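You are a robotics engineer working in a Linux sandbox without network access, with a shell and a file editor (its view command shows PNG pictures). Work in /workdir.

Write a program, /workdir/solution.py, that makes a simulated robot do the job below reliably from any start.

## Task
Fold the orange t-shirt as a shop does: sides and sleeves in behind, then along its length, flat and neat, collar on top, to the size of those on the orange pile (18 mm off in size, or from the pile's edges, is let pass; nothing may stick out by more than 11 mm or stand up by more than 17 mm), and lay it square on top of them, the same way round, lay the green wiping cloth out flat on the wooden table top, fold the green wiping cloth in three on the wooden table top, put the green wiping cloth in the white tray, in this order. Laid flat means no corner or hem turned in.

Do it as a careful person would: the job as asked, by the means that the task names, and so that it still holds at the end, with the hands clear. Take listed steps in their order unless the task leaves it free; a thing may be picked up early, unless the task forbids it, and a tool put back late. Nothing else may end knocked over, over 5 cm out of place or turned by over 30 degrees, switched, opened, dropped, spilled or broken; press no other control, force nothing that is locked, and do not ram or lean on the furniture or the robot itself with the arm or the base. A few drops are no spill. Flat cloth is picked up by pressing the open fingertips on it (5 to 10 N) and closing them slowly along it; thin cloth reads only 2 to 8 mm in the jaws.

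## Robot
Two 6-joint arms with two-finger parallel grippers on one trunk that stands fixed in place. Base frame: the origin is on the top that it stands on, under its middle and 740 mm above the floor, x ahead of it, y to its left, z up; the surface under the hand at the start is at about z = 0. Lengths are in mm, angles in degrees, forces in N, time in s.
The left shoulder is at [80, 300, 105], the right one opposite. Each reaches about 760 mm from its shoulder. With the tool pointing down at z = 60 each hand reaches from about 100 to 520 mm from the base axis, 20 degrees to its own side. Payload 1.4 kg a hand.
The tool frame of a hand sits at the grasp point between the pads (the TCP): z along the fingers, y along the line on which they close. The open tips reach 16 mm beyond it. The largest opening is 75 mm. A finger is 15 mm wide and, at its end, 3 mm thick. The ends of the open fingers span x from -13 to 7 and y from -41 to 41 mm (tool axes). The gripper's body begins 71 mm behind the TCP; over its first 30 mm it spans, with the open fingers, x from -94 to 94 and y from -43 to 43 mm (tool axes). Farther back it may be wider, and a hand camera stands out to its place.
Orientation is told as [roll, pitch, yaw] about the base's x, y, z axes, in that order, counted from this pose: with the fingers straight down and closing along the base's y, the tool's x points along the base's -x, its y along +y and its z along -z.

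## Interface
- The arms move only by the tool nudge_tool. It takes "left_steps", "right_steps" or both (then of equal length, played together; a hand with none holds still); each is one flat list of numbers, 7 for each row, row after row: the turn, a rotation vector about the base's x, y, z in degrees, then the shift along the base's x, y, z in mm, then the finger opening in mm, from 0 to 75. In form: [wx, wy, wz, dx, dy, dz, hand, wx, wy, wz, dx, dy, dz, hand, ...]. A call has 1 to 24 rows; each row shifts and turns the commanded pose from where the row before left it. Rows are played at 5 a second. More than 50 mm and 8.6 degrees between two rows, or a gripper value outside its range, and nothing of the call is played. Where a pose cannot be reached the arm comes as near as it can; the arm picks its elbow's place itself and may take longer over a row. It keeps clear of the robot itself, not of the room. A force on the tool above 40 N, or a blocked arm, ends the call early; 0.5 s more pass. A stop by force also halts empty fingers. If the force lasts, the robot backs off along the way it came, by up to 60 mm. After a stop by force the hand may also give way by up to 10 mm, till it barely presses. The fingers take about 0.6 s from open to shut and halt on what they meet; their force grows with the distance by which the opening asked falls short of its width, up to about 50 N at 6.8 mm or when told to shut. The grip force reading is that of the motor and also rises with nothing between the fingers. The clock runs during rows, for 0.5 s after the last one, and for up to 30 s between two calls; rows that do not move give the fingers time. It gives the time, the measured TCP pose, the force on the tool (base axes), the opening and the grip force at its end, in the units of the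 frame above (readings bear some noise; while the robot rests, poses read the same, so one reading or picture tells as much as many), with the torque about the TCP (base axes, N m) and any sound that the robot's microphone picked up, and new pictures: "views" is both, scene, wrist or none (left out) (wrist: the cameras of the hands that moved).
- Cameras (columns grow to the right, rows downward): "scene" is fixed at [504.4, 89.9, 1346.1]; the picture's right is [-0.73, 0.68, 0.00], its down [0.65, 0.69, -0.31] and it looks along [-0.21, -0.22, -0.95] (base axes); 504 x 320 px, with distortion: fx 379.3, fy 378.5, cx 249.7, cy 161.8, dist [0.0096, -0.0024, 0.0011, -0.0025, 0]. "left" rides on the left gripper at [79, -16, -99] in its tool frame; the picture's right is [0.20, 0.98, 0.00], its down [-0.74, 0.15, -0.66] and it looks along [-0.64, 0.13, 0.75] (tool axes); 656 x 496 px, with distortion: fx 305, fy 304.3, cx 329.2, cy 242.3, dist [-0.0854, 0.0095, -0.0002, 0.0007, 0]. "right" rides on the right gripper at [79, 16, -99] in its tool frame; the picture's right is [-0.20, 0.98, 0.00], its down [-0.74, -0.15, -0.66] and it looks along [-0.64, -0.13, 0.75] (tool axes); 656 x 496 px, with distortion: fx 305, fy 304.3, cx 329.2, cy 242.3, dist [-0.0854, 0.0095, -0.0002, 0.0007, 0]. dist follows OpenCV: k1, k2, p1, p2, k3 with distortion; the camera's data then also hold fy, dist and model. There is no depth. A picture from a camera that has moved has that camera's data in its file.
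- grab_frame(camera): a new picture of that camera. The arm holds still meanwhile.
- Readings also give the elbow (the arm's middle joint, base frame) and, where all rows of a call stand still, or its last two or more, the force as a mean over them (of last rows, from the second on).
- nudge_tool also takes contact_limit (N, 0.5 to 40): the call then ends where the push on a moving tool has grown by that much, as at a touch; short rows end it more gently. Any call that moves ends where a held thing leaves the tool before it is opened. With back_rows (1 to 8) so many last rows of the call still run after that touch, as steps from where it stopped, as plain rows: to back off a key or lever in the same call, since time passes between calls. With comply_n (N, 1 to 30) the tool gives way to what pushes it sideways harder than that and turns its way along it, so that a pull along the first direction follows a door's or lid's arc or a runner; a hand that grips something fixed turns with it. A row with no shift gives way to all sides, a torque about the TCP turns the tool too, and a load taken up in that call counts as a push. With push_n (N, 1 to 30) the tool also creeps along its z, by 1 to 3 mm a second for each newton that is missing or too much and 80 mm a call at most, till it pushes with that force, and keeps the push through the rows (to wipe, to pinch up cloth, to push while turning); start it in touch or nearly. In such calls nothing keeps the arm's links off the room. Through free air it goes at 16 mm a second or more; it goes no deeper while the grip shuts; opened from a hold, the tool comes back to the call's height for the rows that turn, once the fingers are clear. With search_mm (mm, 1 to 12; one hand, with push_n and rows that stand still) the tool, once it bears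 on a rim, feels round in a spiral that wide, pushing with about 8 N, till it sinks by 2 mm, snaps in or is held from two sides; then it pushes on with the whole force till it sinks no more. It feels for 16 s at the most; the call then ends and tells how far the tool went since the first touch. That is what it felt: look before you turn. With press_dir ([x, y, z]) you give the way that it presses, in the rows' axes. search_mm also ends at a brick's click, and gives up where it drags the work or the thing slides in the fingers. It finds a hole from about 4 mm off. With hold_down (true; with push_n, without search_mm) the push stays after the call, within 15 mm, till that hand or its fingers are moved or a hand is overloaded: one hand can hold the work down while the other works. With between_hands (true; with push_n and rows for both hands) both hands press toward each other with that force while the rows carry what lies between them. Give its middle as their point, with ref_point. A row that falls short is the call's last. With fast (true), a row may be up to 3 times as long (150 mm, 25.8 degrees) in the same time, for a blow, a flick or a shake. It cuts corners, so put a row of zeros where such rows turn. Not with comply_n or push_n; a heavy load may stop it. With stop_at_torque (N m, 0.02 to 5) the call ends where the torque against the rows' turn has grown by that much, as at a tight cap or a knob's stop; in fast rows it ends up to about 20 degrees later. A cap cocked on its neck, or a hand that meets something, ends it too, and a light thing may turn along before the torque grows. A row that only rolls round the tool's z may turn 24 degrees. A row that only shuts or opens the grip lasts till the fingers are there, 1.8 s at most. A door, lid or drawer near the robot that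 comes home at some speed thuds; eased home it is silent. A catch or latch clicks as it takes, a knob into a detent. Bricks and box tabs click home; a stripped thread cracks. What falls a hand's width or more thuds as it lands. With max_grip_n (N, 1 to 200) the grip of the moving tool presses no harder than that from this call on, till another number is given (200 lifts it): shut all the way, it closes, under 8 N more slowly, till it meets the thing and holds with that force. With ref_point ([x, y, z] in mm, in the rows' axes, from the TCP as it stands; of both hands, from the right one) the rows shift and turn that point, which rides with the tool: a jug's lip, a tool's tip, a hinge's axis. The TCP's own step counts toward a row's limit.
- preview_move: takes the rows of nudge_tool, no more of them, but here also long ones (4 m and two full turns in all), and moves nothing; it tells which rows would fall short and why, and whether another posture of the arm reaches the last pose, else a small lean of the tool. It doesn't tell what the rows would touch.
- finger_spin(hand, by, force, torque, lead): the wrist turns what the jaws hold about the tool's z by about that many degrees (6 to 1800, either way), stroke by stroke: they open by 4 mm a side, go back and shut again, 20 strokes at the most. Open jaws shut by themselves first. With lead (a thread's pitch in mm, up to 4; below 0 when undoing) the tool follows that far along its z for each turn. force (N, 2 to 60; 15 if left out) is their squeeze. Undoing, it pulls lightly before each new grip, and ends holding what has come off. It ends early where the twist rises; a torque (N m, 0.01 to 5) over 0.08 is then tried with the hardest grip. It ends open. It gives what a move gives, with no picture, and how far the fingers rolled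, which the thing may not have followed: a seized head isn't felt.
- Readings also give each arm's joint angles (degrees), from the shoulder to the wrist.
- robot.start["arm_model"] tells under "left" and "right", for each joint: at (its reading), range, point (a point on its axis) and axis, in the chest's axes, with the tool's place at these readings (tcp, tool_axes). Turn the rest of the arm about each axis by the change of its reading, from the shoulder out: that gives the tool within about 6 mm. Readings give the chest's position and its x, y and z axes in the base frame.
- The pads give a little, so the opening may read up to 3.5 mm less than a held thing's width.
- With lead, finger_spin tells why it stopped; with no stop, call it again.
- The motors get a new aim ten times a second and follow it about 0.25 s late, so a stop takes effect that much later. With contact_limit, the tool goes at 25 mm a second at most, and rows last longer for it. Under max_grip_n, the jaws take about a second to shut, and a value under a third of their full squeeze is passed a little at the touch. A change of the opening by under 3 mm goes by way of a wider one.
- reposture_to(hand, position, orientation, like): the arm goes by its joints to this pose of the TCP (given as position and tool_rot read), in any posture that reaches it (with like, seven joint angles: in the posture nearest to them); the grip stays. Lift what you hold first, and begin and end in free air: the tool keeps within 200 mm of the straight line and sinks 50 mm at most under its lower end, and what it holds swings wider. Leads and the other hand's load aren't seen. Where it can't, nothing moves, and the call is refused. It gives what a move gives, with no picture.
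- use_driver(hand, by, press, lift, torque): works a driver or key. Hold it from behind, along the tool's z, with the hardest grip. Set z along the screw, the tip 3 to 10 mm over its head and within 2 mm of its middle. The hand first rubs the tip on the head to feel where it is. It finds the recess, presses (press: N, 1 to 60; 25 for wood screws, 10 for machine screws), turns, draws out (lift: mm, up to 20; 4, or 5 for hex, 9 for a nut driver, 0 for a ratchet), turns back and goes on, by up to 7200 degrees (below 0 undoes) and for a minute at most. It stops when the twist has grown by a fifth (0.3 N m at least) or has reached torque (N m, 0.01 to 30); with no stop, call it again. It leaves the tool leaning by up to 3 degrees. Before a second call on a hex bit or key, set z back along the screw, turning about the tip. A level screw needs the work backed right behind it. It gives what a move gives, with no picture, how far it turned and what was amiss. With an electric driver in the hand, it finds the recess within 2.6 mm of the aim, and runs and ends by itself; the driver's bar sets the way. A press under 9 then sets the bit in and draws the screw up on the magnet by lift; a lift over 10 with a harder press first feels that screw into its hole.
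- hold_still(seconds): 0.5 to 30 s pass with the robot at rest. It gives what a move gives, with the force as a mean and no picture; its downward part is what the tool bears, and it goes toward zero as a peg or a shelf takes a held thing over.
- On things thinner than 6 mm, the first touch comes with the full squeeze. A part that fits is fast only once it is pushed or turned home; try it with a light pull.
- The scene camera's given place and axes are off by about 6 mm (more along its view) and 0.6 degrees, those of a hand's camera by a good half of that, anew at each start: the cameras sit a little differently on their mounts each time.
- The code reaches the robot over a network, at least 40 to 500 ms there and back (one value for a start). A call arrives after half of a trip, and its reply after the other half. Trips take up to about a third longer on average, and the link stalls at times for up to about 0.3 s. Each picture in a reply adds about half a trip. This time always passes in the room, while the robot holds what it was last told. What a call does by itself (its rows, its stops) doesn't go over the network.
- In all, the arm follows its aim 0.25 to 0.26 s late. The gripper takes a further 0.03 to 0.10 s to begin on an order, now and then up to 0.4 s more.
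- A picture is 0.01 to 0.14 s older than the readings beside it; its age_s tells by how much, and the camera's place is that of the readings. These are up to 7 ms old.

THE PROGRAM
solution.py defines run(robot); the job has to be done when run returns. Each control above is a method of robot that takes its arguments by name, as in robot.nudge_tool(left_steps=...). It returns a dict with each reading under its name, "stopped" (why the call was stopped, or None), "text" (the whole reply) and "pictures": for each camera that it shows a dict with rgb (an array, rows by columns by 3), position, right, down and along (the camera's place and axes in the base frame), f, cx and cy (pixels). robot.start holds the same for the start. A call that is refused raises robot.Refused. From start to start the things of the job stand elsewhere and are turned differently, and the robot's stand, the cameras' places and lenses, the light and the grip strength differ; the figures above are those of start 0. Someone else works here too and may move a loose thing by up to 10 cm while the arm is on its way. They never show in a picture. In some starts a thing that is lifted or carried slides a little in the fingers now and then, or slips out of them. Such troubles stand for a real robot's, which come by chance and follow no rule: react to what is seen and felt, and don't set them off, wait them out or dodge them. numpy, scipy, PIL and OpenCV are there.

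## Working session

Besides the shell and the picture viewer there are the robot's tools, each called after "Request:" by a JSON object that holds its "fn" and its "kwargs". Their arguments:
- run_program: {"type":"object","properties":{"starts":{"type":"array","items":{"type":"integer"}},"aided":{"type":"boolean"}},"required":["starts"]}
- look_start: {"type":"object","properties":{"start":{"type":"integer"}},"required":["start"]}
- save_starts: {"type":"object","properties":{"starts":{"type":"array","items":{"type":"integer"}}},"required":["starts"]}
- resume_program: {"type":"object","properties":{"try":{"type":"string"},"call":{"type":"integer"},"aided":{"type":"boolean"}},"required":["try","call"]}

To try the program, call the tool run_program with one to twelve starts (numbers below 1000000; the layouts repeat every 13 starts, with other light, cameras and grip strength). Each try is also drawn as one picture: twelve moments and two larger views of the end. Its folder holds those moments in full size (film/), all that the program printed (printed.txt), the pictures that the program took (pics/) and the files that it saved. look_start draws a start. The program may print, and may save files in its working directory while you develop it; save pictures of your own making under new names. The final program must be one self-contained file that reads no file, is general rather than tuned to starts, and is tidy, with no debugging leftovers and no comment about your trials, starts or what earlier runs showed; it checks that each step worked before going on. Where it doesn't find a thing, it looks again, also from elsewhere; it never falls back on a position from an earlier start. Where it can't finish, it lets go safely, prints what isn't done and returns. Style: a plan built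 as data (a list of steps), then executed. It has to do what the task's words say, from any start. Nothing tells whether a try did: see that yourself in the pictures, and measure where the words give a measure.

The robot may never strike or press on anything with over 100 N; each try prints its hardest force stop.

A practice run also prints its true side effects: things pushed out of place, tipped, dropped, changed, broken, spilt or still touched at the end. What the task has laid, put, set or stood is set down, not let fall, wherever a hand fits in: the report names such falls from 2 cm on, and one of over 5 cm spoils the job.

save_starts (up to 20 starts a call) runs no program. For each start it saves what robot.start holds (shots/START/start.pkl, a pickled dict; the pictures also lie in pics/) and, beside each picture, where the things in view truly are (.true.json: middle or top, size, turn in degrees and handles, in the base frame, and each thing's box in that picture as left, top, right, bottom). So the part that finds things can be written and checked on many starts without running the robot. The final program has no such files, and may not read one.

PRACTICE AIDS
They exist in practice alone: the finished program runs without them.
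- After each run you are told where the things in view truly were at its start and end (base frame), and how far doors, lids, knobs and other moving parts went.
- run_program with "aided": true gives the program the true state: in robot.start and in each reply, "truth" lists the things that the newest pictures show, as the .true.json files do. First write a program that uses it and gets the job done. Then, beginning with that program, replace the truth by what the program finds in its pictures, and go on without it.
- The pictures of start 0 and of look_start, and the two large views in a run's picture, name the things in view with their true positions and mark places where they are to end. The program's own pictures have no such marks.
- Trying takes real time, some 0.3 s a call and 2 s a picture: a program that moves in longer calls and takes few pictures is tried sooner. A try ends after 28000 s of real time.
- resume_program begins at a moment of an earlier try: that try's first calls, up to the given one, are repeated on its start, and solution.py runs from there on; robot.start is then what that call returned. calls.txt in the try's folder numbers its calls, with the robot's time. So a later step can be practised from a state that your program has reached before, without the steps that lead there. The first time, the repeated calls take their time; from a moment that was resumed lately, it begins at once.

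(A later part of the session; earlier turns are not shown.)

View /workdir/v/a.png

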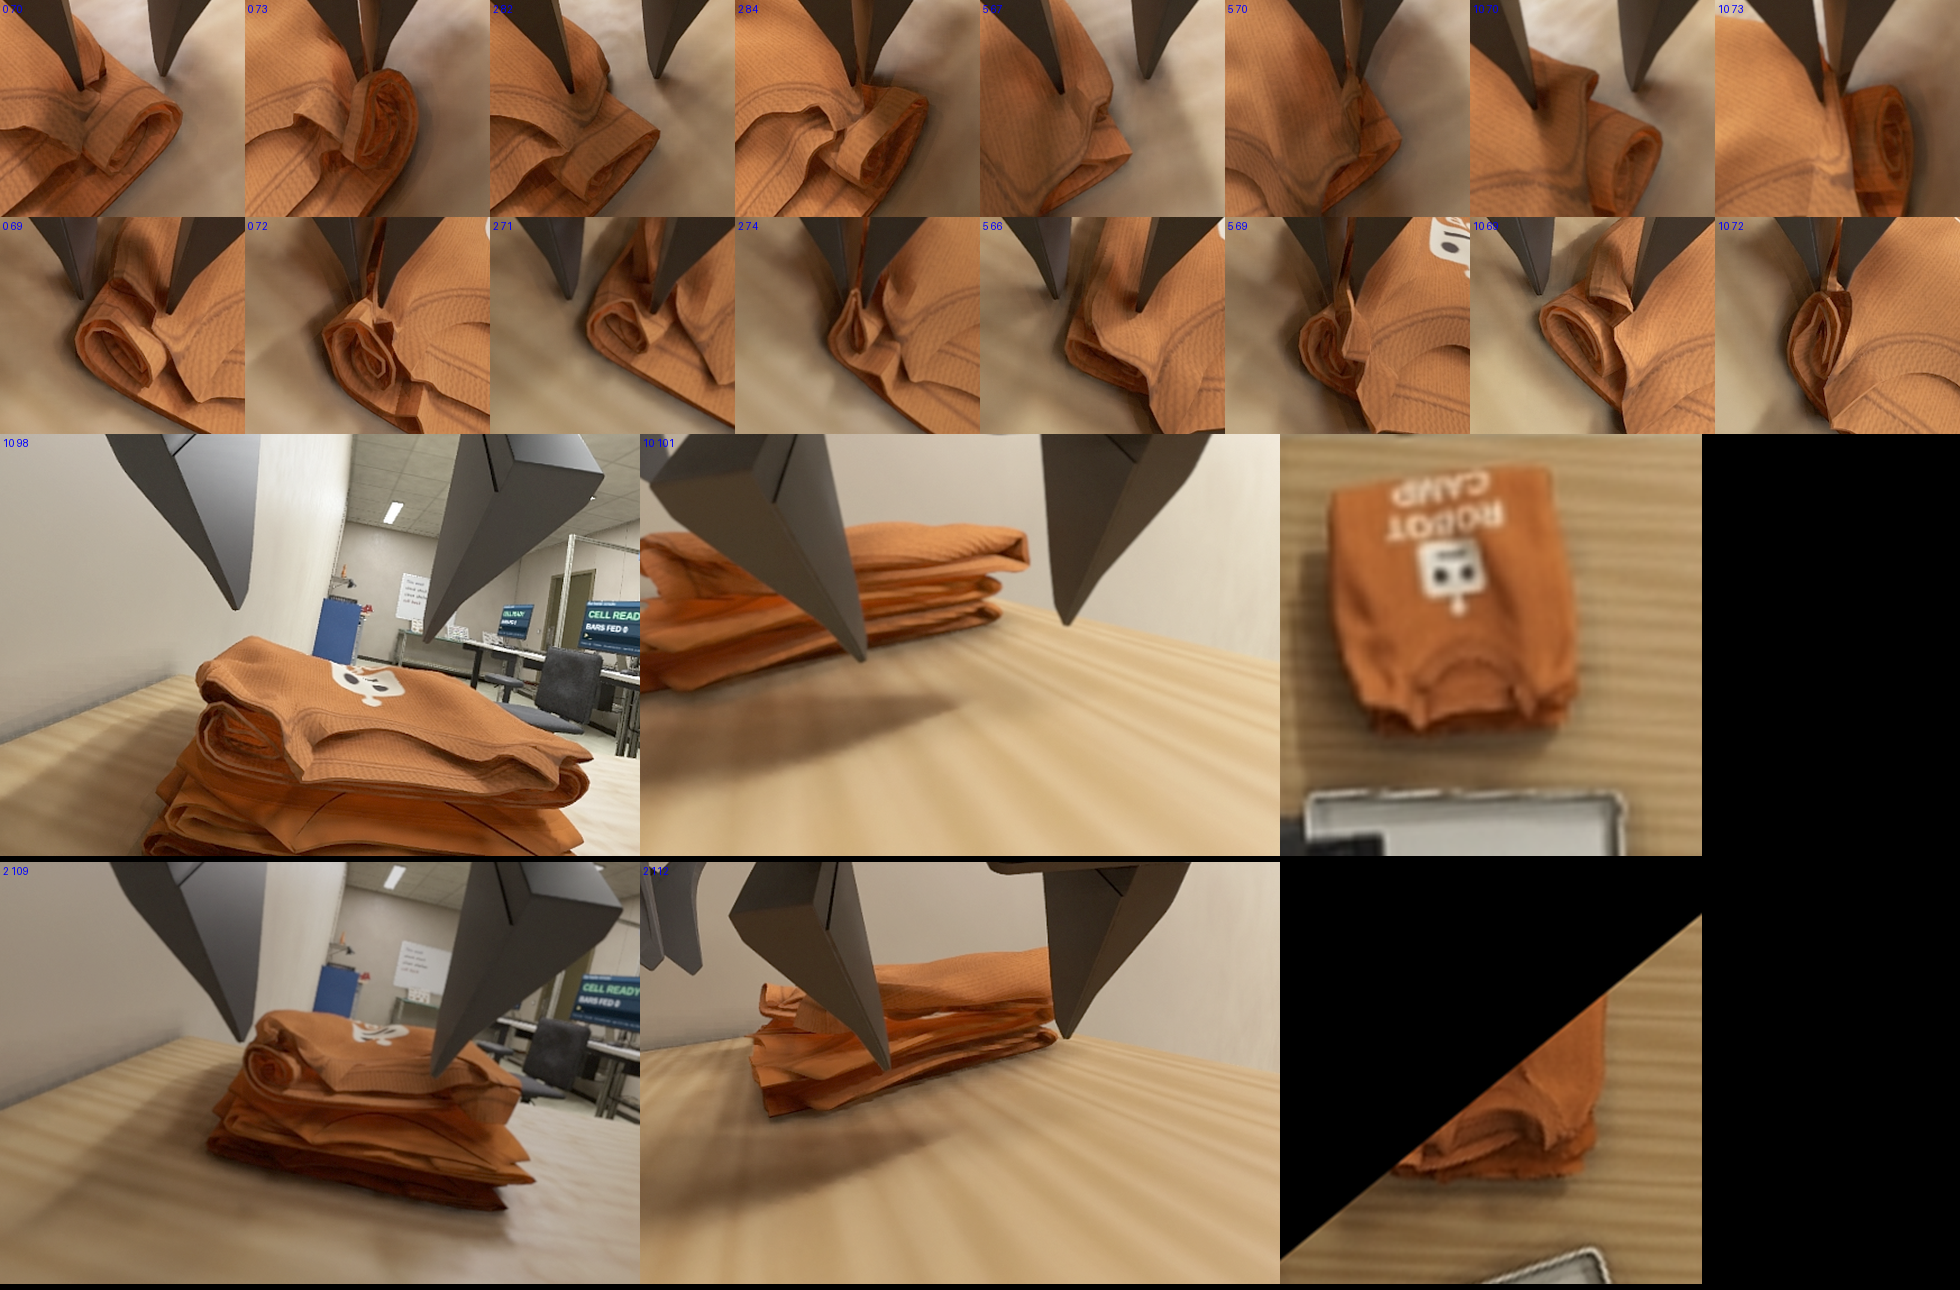

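```bash
cd /workdir; wc src/*.py; cat src/e_hand.py
```

```text
   165    913   7174 src/a_kin.py
    61    356   3043 src/b_cam.py
   237   1419  12421 src/c_rig.py
   320   2071  17206 src/d_see.py
   112    504   7193 src/dev.py
    21     59   1784 src/e10.py
    24     94   1624 src/e11.py
    74    249   4830 src/e12.py
    15     56   1292 src/e13.py
    15     43    905 src/e14.py
    16     45   1007 src/e15.py
    56    170   3593 src/e2.py
    40    113   2375 src/e3.py
    40    119   2799 src/e4.py
    69    228   4659 src/e5.py
    47    134   3207 src/e6.py
    12     29    771 src/e7.py
    67    278   5613 src/e8.py
    15     31    904 src/e9.py
   380   2444  19006 src/e_hand.py
   266   1835  13615 src/f_shirt.py
   347   2447  18540 src/g_green.py
    64    281   2374 src/h_plan.py
    90    355   6540 src/x1.py
   101    412   6852 src/x2.py
  2654  14685 149327 total


# ---------------------------------------------------------------- handling

HOVER = 42.0
HELD = 0.6
HANDED = {"left": 1, "right": -1}
FREE_TABLE = np.array([380.0, -230.0])
G = {}  #dev


class Setback(Exception):
    """A step did not work out; it may be tried again."""


def check(condition, otherwise):
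    if not condition:
        raise Setback(otherwise)


def ease(t):
    return (1 - math.cos(math.pi * t)) / 2


def seek(rig, finder, what, parking=PARKED):
    """What `finder` makes of the first view in which it finds the thing."""
    for picture in rig.views(parking):
        found = finder(picture)
        if found is not None:
            return found
        log("not found", what)  #dev
    raise Setback(what + " is not in sight")


def edge_near(points, xy, normal):
    """The point next to xy on the edge that faces `normal`; None if the points show no edge there."""
    frame = Frame(xy, normal)
    local = frame.local(points)
    near = local[(np.abs(local[:, 1]) < 14) & (np.abs(local[:, 0]) < 30), 0]
    return frame.place(np.median(near), 0) if len(near) >= 5 else None


class Touch(NamedTuple):
    """How to pinch a kind of cloth.

    The outer finger starts `outside` the edge. The hand rolls, by up to `scoop` degrees, so that the inner finger is `thickness`
    above the outer one; it starts lower than that by `pin`. It presses down with `force`, and inward with `lead` against the
    outer finger's friction. A good hold reads `least` or more.
    """

    outside: float
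    thickness: float
    scoop: float
    pin: float = 0.0
    force: float = 6.0
    lead: float = 0.0
    least: float = HELD


class Grip:
    """A pinch: the inner finger rests `bite` inside an edge point, and the outer one comes to it against `normal`."""

    def __init__(self, edge, normal, bite, heading, touch):
        self.edge, self.normal, self.bite, self.heading, self.touch = np.array(edge), normal, bite, heading, touch
        self.planned, self.view, self.within = self.edge, np.zeros(2), 260.0
        self.pose = self.shift = None

    @property
    def span(self):
        return min(self.bite + self.touch.outside, 74)

    @property
    def jaws(self):
        """Where the jaws meet, on the map."""
        return self.edge - self.bite * along(self.normal)

    def deepen(self):
        self.bite += 4

    def locate(self, sighting, patch):
        """The edge point as a close look shows it, if it does."""
        return edge_near(sighting.cast(patch.level)[0], self.edge, self.normal)


class SideGrip(Grip):
    """A grip on the edge of an oblong that lies on that hand's side; the hand is turned by `skew` from the oblong's heading."""

    def __init__(self, patch, frame, u, side, bite, touch, skew=0.0):
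        sign = HANDED[side]
        self.outward = frame.heading + 90 * sign
        super().__init__(frame.place(u, sign * side_of(patch, frame, u, sign)), self.outward + skew, bite, frame.heading + skew, touch)

    def locate(self, sighting, patch):
        return edge_near(sighting.cast(patch.level)[0], self.edge, self.outward)


class CornerGrip(SideGrip):
    """A side grip that lies `back` from the oblong's near end, which is at u; the hand looks at it from nearer that end."""

    def __init__(self, patch, frame, u, side, back, bite, touch, skew=0.0):
        super().__init__(patch, frame, u + max(back, 45), side, bite, touch, skew)
        self.ahead, self.back = frame.axes[0], back
        self.planned = self.edge = self.edge - max(45 - back, 0) * self.ahead
        self.view, self.within = -max(back - 25, 0) * self.ahead, 160.0

    def locate(self, sighting, patch):
        points = sighting.cast(patch.level)[0]
        edge = edge_near(points, self.edge + 12 * self.ahead, self.outward)
        if edge is None:
            return None
        end = edge_near(points, edge - 24 * along(self.outward) - (self.back + 12) * self.ahead, heading_of(-self.ahead))
        return edge + (-12 if end is None else (end - edge) @ self.ahead + self.back) * self.ahead


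class TipGrip(Grip):
    """A grip on a tip that points toward `pointing`: the inner finger rests as near it as leaves `margin` of cloth all round."""

    def __init__(self, patch, xy, pointing, normal, heading, touch, margin):
        super().__init__(xy, normal, 0.0, heading, touch)
        self.tip, self.pointing, self.margin = xy, pointing, margin
        self.edge = self.place_on(patch)

    def deepen(self):
        self.margin += 3

    def place_on(self, patch):
        near = patch.points[np.linalg.norm(patch.points - self.tip + 20 * along(self.pointing), axis=1) < 55]
        if len(near) < 30:
            return None
        depth = -patch.distance(near)
        near = near[depth >= min(self.margin, depth.max() - 1)]
        reach = near @ along(self.pointing) - 0.3 * np.abs((near - self.tip) @ along(self.pointing + 90))
        spot, steps = near[reach > reach.max() - 1.5].mean(axis=0), np.arange(12.0, 61)
        self.bite = steps[np.argmax((patch.distance(spot + np.outer(steps, along(self.normal))) > 0) | (steps == 60))]
        return spot + self.bite * along(self.normal)

    def locate(self, sighting, patch):
        seen = sighting.close_up(patch, self.tip)
        return seen and self.place_on(seen)


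def sight(rig, side, colour):
    hand = rig.read(side)
    return Sighting(rig.look(side), colour, hand, *rig.offsets.at(side, hand.tip), 0.6 * rig.contact(side, hand.tip), rig.droop(hand))


def learn(rig, side, sighting):
    """Keeps what a sighting tells of the map, unless it fits badly or is so far off that the thing must have moved."""
    expected, doubt = rig.offsets.at(side, sighting.pivot)
    log("reg", side, sighting.pivot, "pred", expected, round(doubt), sighting.error, round(sighting.fit, 2))  #dev
    if sighting.fit > 0.6 and np.linalg.norm(sighting.shift - expected) < 3 * doubt:
        rig.offsets.add(side, sighting.pivot[:2] + sighting.shift, sighting.shift)


def carry(rig, paths, **options):
    """Moves hands that hold cloth, and makes sure that they still do."""
    stop = rig.move(paths, **options)
    show(rig, "carry", paths)  #dev
    check(stop is None, stop)
    check(all(rig.read(side).opening > HELD for side in paths), "the cloth slipped from the fingers")


def settle(rig, goals, speed=80.0):
    """Corrects the hands once for what their readings lag behind the goals."""
    lag = {side: np.clip(rig.read(side).tip - goal.tip, -15, 15) * [1, 1, 0] for side, goal in goals.items()}
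    if max(np.linalg.norm(v) for v in lag.values()) > 3:
        rig.move({side: [rig.aim[side].shifted(-lag[side])] for side in goals}, speed=speed)
        show(rig, "settled", goals)  #dev


def pinching_tilt(rig, side, grip):
    """The least lean and roll with which a hand reaches a grip, and their margin. For thin cloth it does not roll."""
    arm, xy = rig.arms[side], rig.offsets.to_arm(side, grip.jaws)
    rolls = range(0, 46, 5) if grip.touch.scoop >= 10 else [0]
    best, most = None, -math.inf
    for lean, roll in sorted(((lean, roll) for lean in range(0, 52, 3) for roll in rolls), key=lambda tilt: math.hypot(*tilt)):
        tool, shut = (rolled(grip, lean, angle) for angle in (roll - 4 * (grip.touch.pin > 0), max(roll, grip.touch.scoop)))
        room = min(min(margin, 119 - abs(q[5])) for q, margin in (arm.solve(at_height(xy, HOVER + 8), tool), arm.solve(at_height(xy, 5), shut)))
        if room > most:
            room = min(room, rig.headroom(side, Pose(at_height(xy, 0), shut)) - 3)
        if room > most:
            best, most = (lean, roll), room
        if most > 5:
            break
    return best, most


def rolled(grip, lean, roll):
    """The hand's axes for a grip, rolled so that the inner finger rises."""
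    return tool_axes(grip.heading, lean, -np.sign(along(grip.heading + 90) @ along(grip.normal)) * roll)


def pinch(rig, patch, grips, sure=True):
    """Takes hold of a cloth with one hand or both; a hand that catches too little tries again, deeper and rolled otherwise."""
    for thicker in (-1.5, 3, -1.5, None):
        close_on(rig, patch, grips, sure)
        grips = {side: grip for side, grip in grips.items() if rig.read(side).opening < (grip.touch.least if thicker else HELD)}
        if not grips:
            return
        log("MISS", list(grips))  #dev
        let_go(rig, {side: grip.normal for side, grip in grips.items()}, 22, 8)
        for grip in grips.values():
            grip.deepen()
            grip.touch = grip.touch._replace(thickness=grip.touch.thickness + (thicker or 0))
    raise Setback("the fingers shut on nothing")


def close_on(rig, patch, grips, sure):
    """Looks at each grip's place from close by, presses and shuts the fingers there, and leaves that pose in the grip."""
    for side, grip in grips.items():
        grip.shift = rig.offsets.at(side, grip.jaws)[0]
        shuffle(grip, patch)  #dev
    tilts = {side: pinching_tilt(rig, side, grip)[0] for side, grip in grips.items()}

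    def pose(side, share=0.0, height=0.0):
        grip, (lean, least) = grips[side], tilts[side]
        opening, rise = grip.span * (1 - share), grip.touch.thickness - grip.touch.pin * max(1 - share / 0.45, 0)
        roll = min(math.degrees(math.asin(np.clip(rise / max(opening, 1), -0.15, 1))), grip.touch.scoop)
        tool = rolled(grip, lean, max(roll, least) if least else roll)
        xy = grip.jaws - grip.shift + opening / 2 * np.linalg.norm(tool[:2, 1]) * along(grip.normal)
        return Pose(at_height(xy, rig.contact(side, xy) + height + abs(tool[2, 1]) * opening / 2), tool, opening)

    def pressed(side, share, effort=1.0):
        grip = grips[side]
        lead = -grip.touch.lead * min(4 * share, 1) * along(grip.normal)
        return rig.pressing(side, pose(side, share).shifted(-lag[side]), effort * grip.touch.force, lead)

    stop = rig.travel({side: pose(side, 0, HOVER).shifted(at_height(grip.view, 0)) for side, grip in grips.items()})
    show(rig, "above", grips)  #dev
    check(stop is None, stop)
    for side, grip in grips.items():
        sighting = sight(rig, side, patch.colour)
        align(patch, [sighting], grip.within)
        if sure:
            learn(rig, side, sighting)
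        edge = grip.locate(sighting, patch)
        log("edge", side, type(grip).__name__, grip.edge, edge, "bite", grip.bite, "head", round(grip.heading), "tilt", tilts[side], "normal", round(grip.normal), "fit", round(sighting.fit, 2), sighting.error, getattr(grip, "kind", ""))  #dev
        check(edge is not None or sighting.fit > 0.6, "the cloth is not where it was seen")
        grip.edge, grip.shift = grip.edge if edge is None else edge, sighting.shift
    rig.move({side: [pose(side, 0, 28), pose(side, 0, 14)] for side in grips})
    lag = {side: np.clip(rig.read(side).tip - rig.aim[side].tip, -12, 12) * [1, 1, 0] for side in grips}
    shares = {side: np.linspace(0, 1, math.ceil(grip.span / 5) + 1)[1:] for side, grip in grips.items()}
    for _ in range(2):
        stop = rig.move({side: [pressed(side, 0, effort) for effort in (0, 0.15, 0.45, 0.8)] for side in grips})
        show(rig, "press", grips); [wrist(rig, s, "press") for s in grips if SEE]  #dev
        stop = stop or rig.move({side: [pressed(side, share) for share in shares[side]] for side in grips}, speed=400)
        show(rig, "shut", grips); [wrist(rig, s, "shut") for s in grips if SEE]  #dev
        if stop is None:
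            break
        rig.move({side: [pose(side, 0, 14).shifted(-lag[side])] for side in grips})
    for side, grip in grips.items():
        grip.pose = pose(side, 1)
    rig.move({side: [grip.pose.shifted(8 * UP)] for side, grip in grips.items()})
    show(rig, "held", grips)  #dev


def let_go(rig, ways, opening=22.0, slide=30.0):
    """Opens each hand, its lower finger staying put, and draws it away: first level toward the heading given, then up."""
    def path(side):
        start, way = rig.aim[side], at_height(along(ways[side]), 0)
        rise = abs(start.tool[2, 1]) * opening / 2
        return [start.shifted(way + rise * UP, opening), start.shifted(slide * way + (rise + 2) * UP, opening),
                start.shifted((slide + 6) * way + 55 * UP, opening)]

    if rig.move({side: path(side) for side in ways}, grip_speed=60, speed=120):
        rig.move({side: path(side) for side in ways}, grip_speed=60, speed=120)
    show(rig, "free", ways)  #dev


def put_down(rig):
    """Lowers whatever the hands hold to the free part of the table, lets go, and raises the hands."""
    shut = [side for side in SIDES if rig.aim[side].opening < 5]
    holding = [side for side in shut if rig.read(side).opening > HELD]
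    if holding:
        middle = np.mean([rig.aim[side].tip for side in shut], axis=0)
        way = FREE_TABLE - middle[:2] if middle[1] > -60 else np.zeros(2)
        if way.any():
            for shift in (0 * way, way):
                rig.move({side: [rig.tilted(side, rig.aim[side].tip[:2] + shift, 340, rig.aim[side].tool)] for side in shut})
        rig.move({side: [rig.tilted(side, rig.aim[side].tip[:2], 20, rig.aim[side].tool)] for side in holding})
        let_go(rig, {side: 90 * HANDED[side] for side in holding})
    low = [side for side in SIDES if rig.aim[side].tip[2] < 120]
    if low:
        rig.move({side: [rig.tilted(side, rig.aim[side].tip[:2], 125, rig.aim[side].tool, 22)] for side in low})


def slide(rig, side, stations, speed):
    """Presses shut fingertips on a cloth and draws it over the table, through stations of a map point and a heading."""
    spots = [(rig.offsets.to_arm(side, xy), heading) for xy, heading in stations]
    poses = [rig.tilted(side, xy, rig.contact(side, xy), tool_axes(heading), 0) for xy, heading in spots]
    stop = rig.travel({side: poses[0].shifted(55 * UP)})
    stop = stop or rig.move({side: [poses[0]] + [rig.pressing(side, pose, 5.0) for pose in poses] + [poses[-1].shifted(55 * UP)]}, speed=speed)
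    show(rig, "slid", [side])  #dev
    check(stop is None, stop)


def held_tool(side, heading, spin=0.0, tilt=0.0):
    """A hand on a side edge, turned about the upright by `spin` and leaning outward by `tilt`."""
    return turn(at_height(along(heading), 0), -HANDED[side] * tilt) @ tool_axes(heading + spin)


def pitched(tool, heading, degrees):
    """The axes with the fingertips swung toward a heading."""
    return turn(at_height(along(heading + 90), 0), -degrees) @ tool


class Berth:
    """Where a folded cloth is to lie: on a block at the height `top`. The grippers' bodies keep above the height `rim`."""

    def __init__(self, block, top, rim):
        self.block, self.top, self.rim, self.shifts = block, top, rim, {}

    def pose(self, rig, side, u, v, z, tool):
        """A pose whose place and axes are given in the block's frame."""
        xy, tool = self.block.frame.place(u, v), turn(UP, self.block.frame.heading) @ tool
        shift = rig.offsets.at(side, xy)[0] + self.shifts.get(side, 0)
        return rig.tilted(side, xy - shift, self.top + z + rig.contact(side, xy), tool, 0)

    def survey(self, rig, u, vs):
        """Each hand looks at a corner of the block from just above it."""
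        high, low = ({side: self.pose(rig, side, u, v, z, tool_axes(0)).shifted(0, 60) for side, v in zip(SIDES, vs)}
                     for z in (90, self.rim - self.top + 18))
        stop = rig.travel(high) or rig.move({side: [pose] for side, pose in low.items()})
        show(rig, "survey")  #dev
        check(stop is None, stop)
        sightings = {side: sight(rig, side, self.block.colour) for side in SIDES}
        rig.move({side: [pose] for side, pose in high.items()}, speed=400)
        for side, sighting in sightings.items():
            align(self.block, [sighting], 160, np.full(3, 1e-3))
            self.shifts[side] = sighting.shift - rig.offsets.at(side, sighting.pivot)[0]
            log("block", side, self.block.pose, "gp", rig.offsets.at(side, sighting.pivot)[0], sighting.error, round(sighting.fit, 2), [(t["centre"], t["yaw"]) for t in rig.reply.get("truth", []) if t["name"].startswith(("folded", "white"))])  #dev
        good = [side for side, sighting in sightings.items() if sighting.fit > 0.5]
        check(good, "the place for the cloth is not where it was seen")
        self.shifts = {side: self.shifts[side if side in good else good[0]] for side in SIDES}


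def hand_over(rig, grips, frame, length, berth, drag, drop, pitch=0.0, tension=6.0):
    """Lifts a folded cloth by its near end till it hangs, sets its far end on the berth and draws it out from there."""
    local = {side: frame.local(grip.jaws + grip.planned - grip.edge) + [0, tension * HANDED[side]] for side, grip in grips.items()}
    tools = {side: turn(UP, -frame.heading) @ grip.pose.tool for side, grip in grips.items()}
    hang = length / 2 - np.mean([at[0] for at in local.values()])
    log("jaws", local, "hang", round(hang))  #dev

    def lifted(side, share, z):
        start = grips[side].pose
        xy = start.tip[:2] + [0.6 * hang * share ** 2, tension * HANDED[side]] @ frame.axes
        return rig.tilted(side, xy, z, pitched(start.tool, frame.heading, -pitch * min(1.5 * share, 1)), 0)

    def laid(side, ahead, z):
        return berth.pose(rig, side, local[side][0] + ahead, local[side][1], z, pitched(tools[side], 0, -pitch * min(z / 90, 1)))

    def reached(pose):
        return rig.arms["right"].solve(pose.tip, pose.tool)[1] > 4

    carry(rig, {side: [lifted(side, share, 15 + share * hang) for share in (0.12, 0.3, 0.5, 0.75, 1)]
                + [lifted(side, 1, berth.rim + hang + 25)] for side in grips}, speed=170)
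    snap(rig, "hang"); [wrist(rig, s, "hang") for s in grips if SEE]  #dev
    rig.obstacles[berth.block] = berth.rim
    while drag > -20 and not reached(laid("right", hang + drag, hang + 10)):
        drag -= 4
    log("drag", drag)  #dev
    carry(rig, {side: [laid(side, hang + drag - 8, hang + berth.rim - berth.top + 20), laid(side, hang + drag, hang + 10)]
                for side in grips}, speed=170)
    snap(rig, "over", z=berth.top) if SEE else None; [wrist(rig, s, "hang") for s in grips if SEE]  #dev
    path = [*np.linspace((hang + min(drag - 18, -4), hang - 14), (40, drop + 20), 7), (14, drop + 5), (0, drop)]
    carry(rig, {side: [laid(side, ahead, z) for ahead, z in path] for side in grips}, speed=130)
    settle(rig, {side: laid(side, 0, drop) for side in grips})
    snap(rig, "laid", z=berth.top); [wrist(rig, s, "laid") for s in grips if SEE]  #dev


def pat(rig, side, poses, force=7.0):
    """Presses the fingertips down at each of the poses in turn."""
    stop = rig.travel({side: poses[0].shifted(50 * UP)})
    path = []
    for pose in poses:
        path += [pose.shifted(40 * UP), pose.shifted(10 * UP), pose] + [rig.pressing(side, pose, force * share) for share in (0.3, 0.7, 1, 1)]
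        path += [pose.shifted(40 * UP)]
    stop = stop or rig.move({side: path}, speed=300)
    show(rig, "patted", [side])  #dev
    check(stop is None, stop)
```

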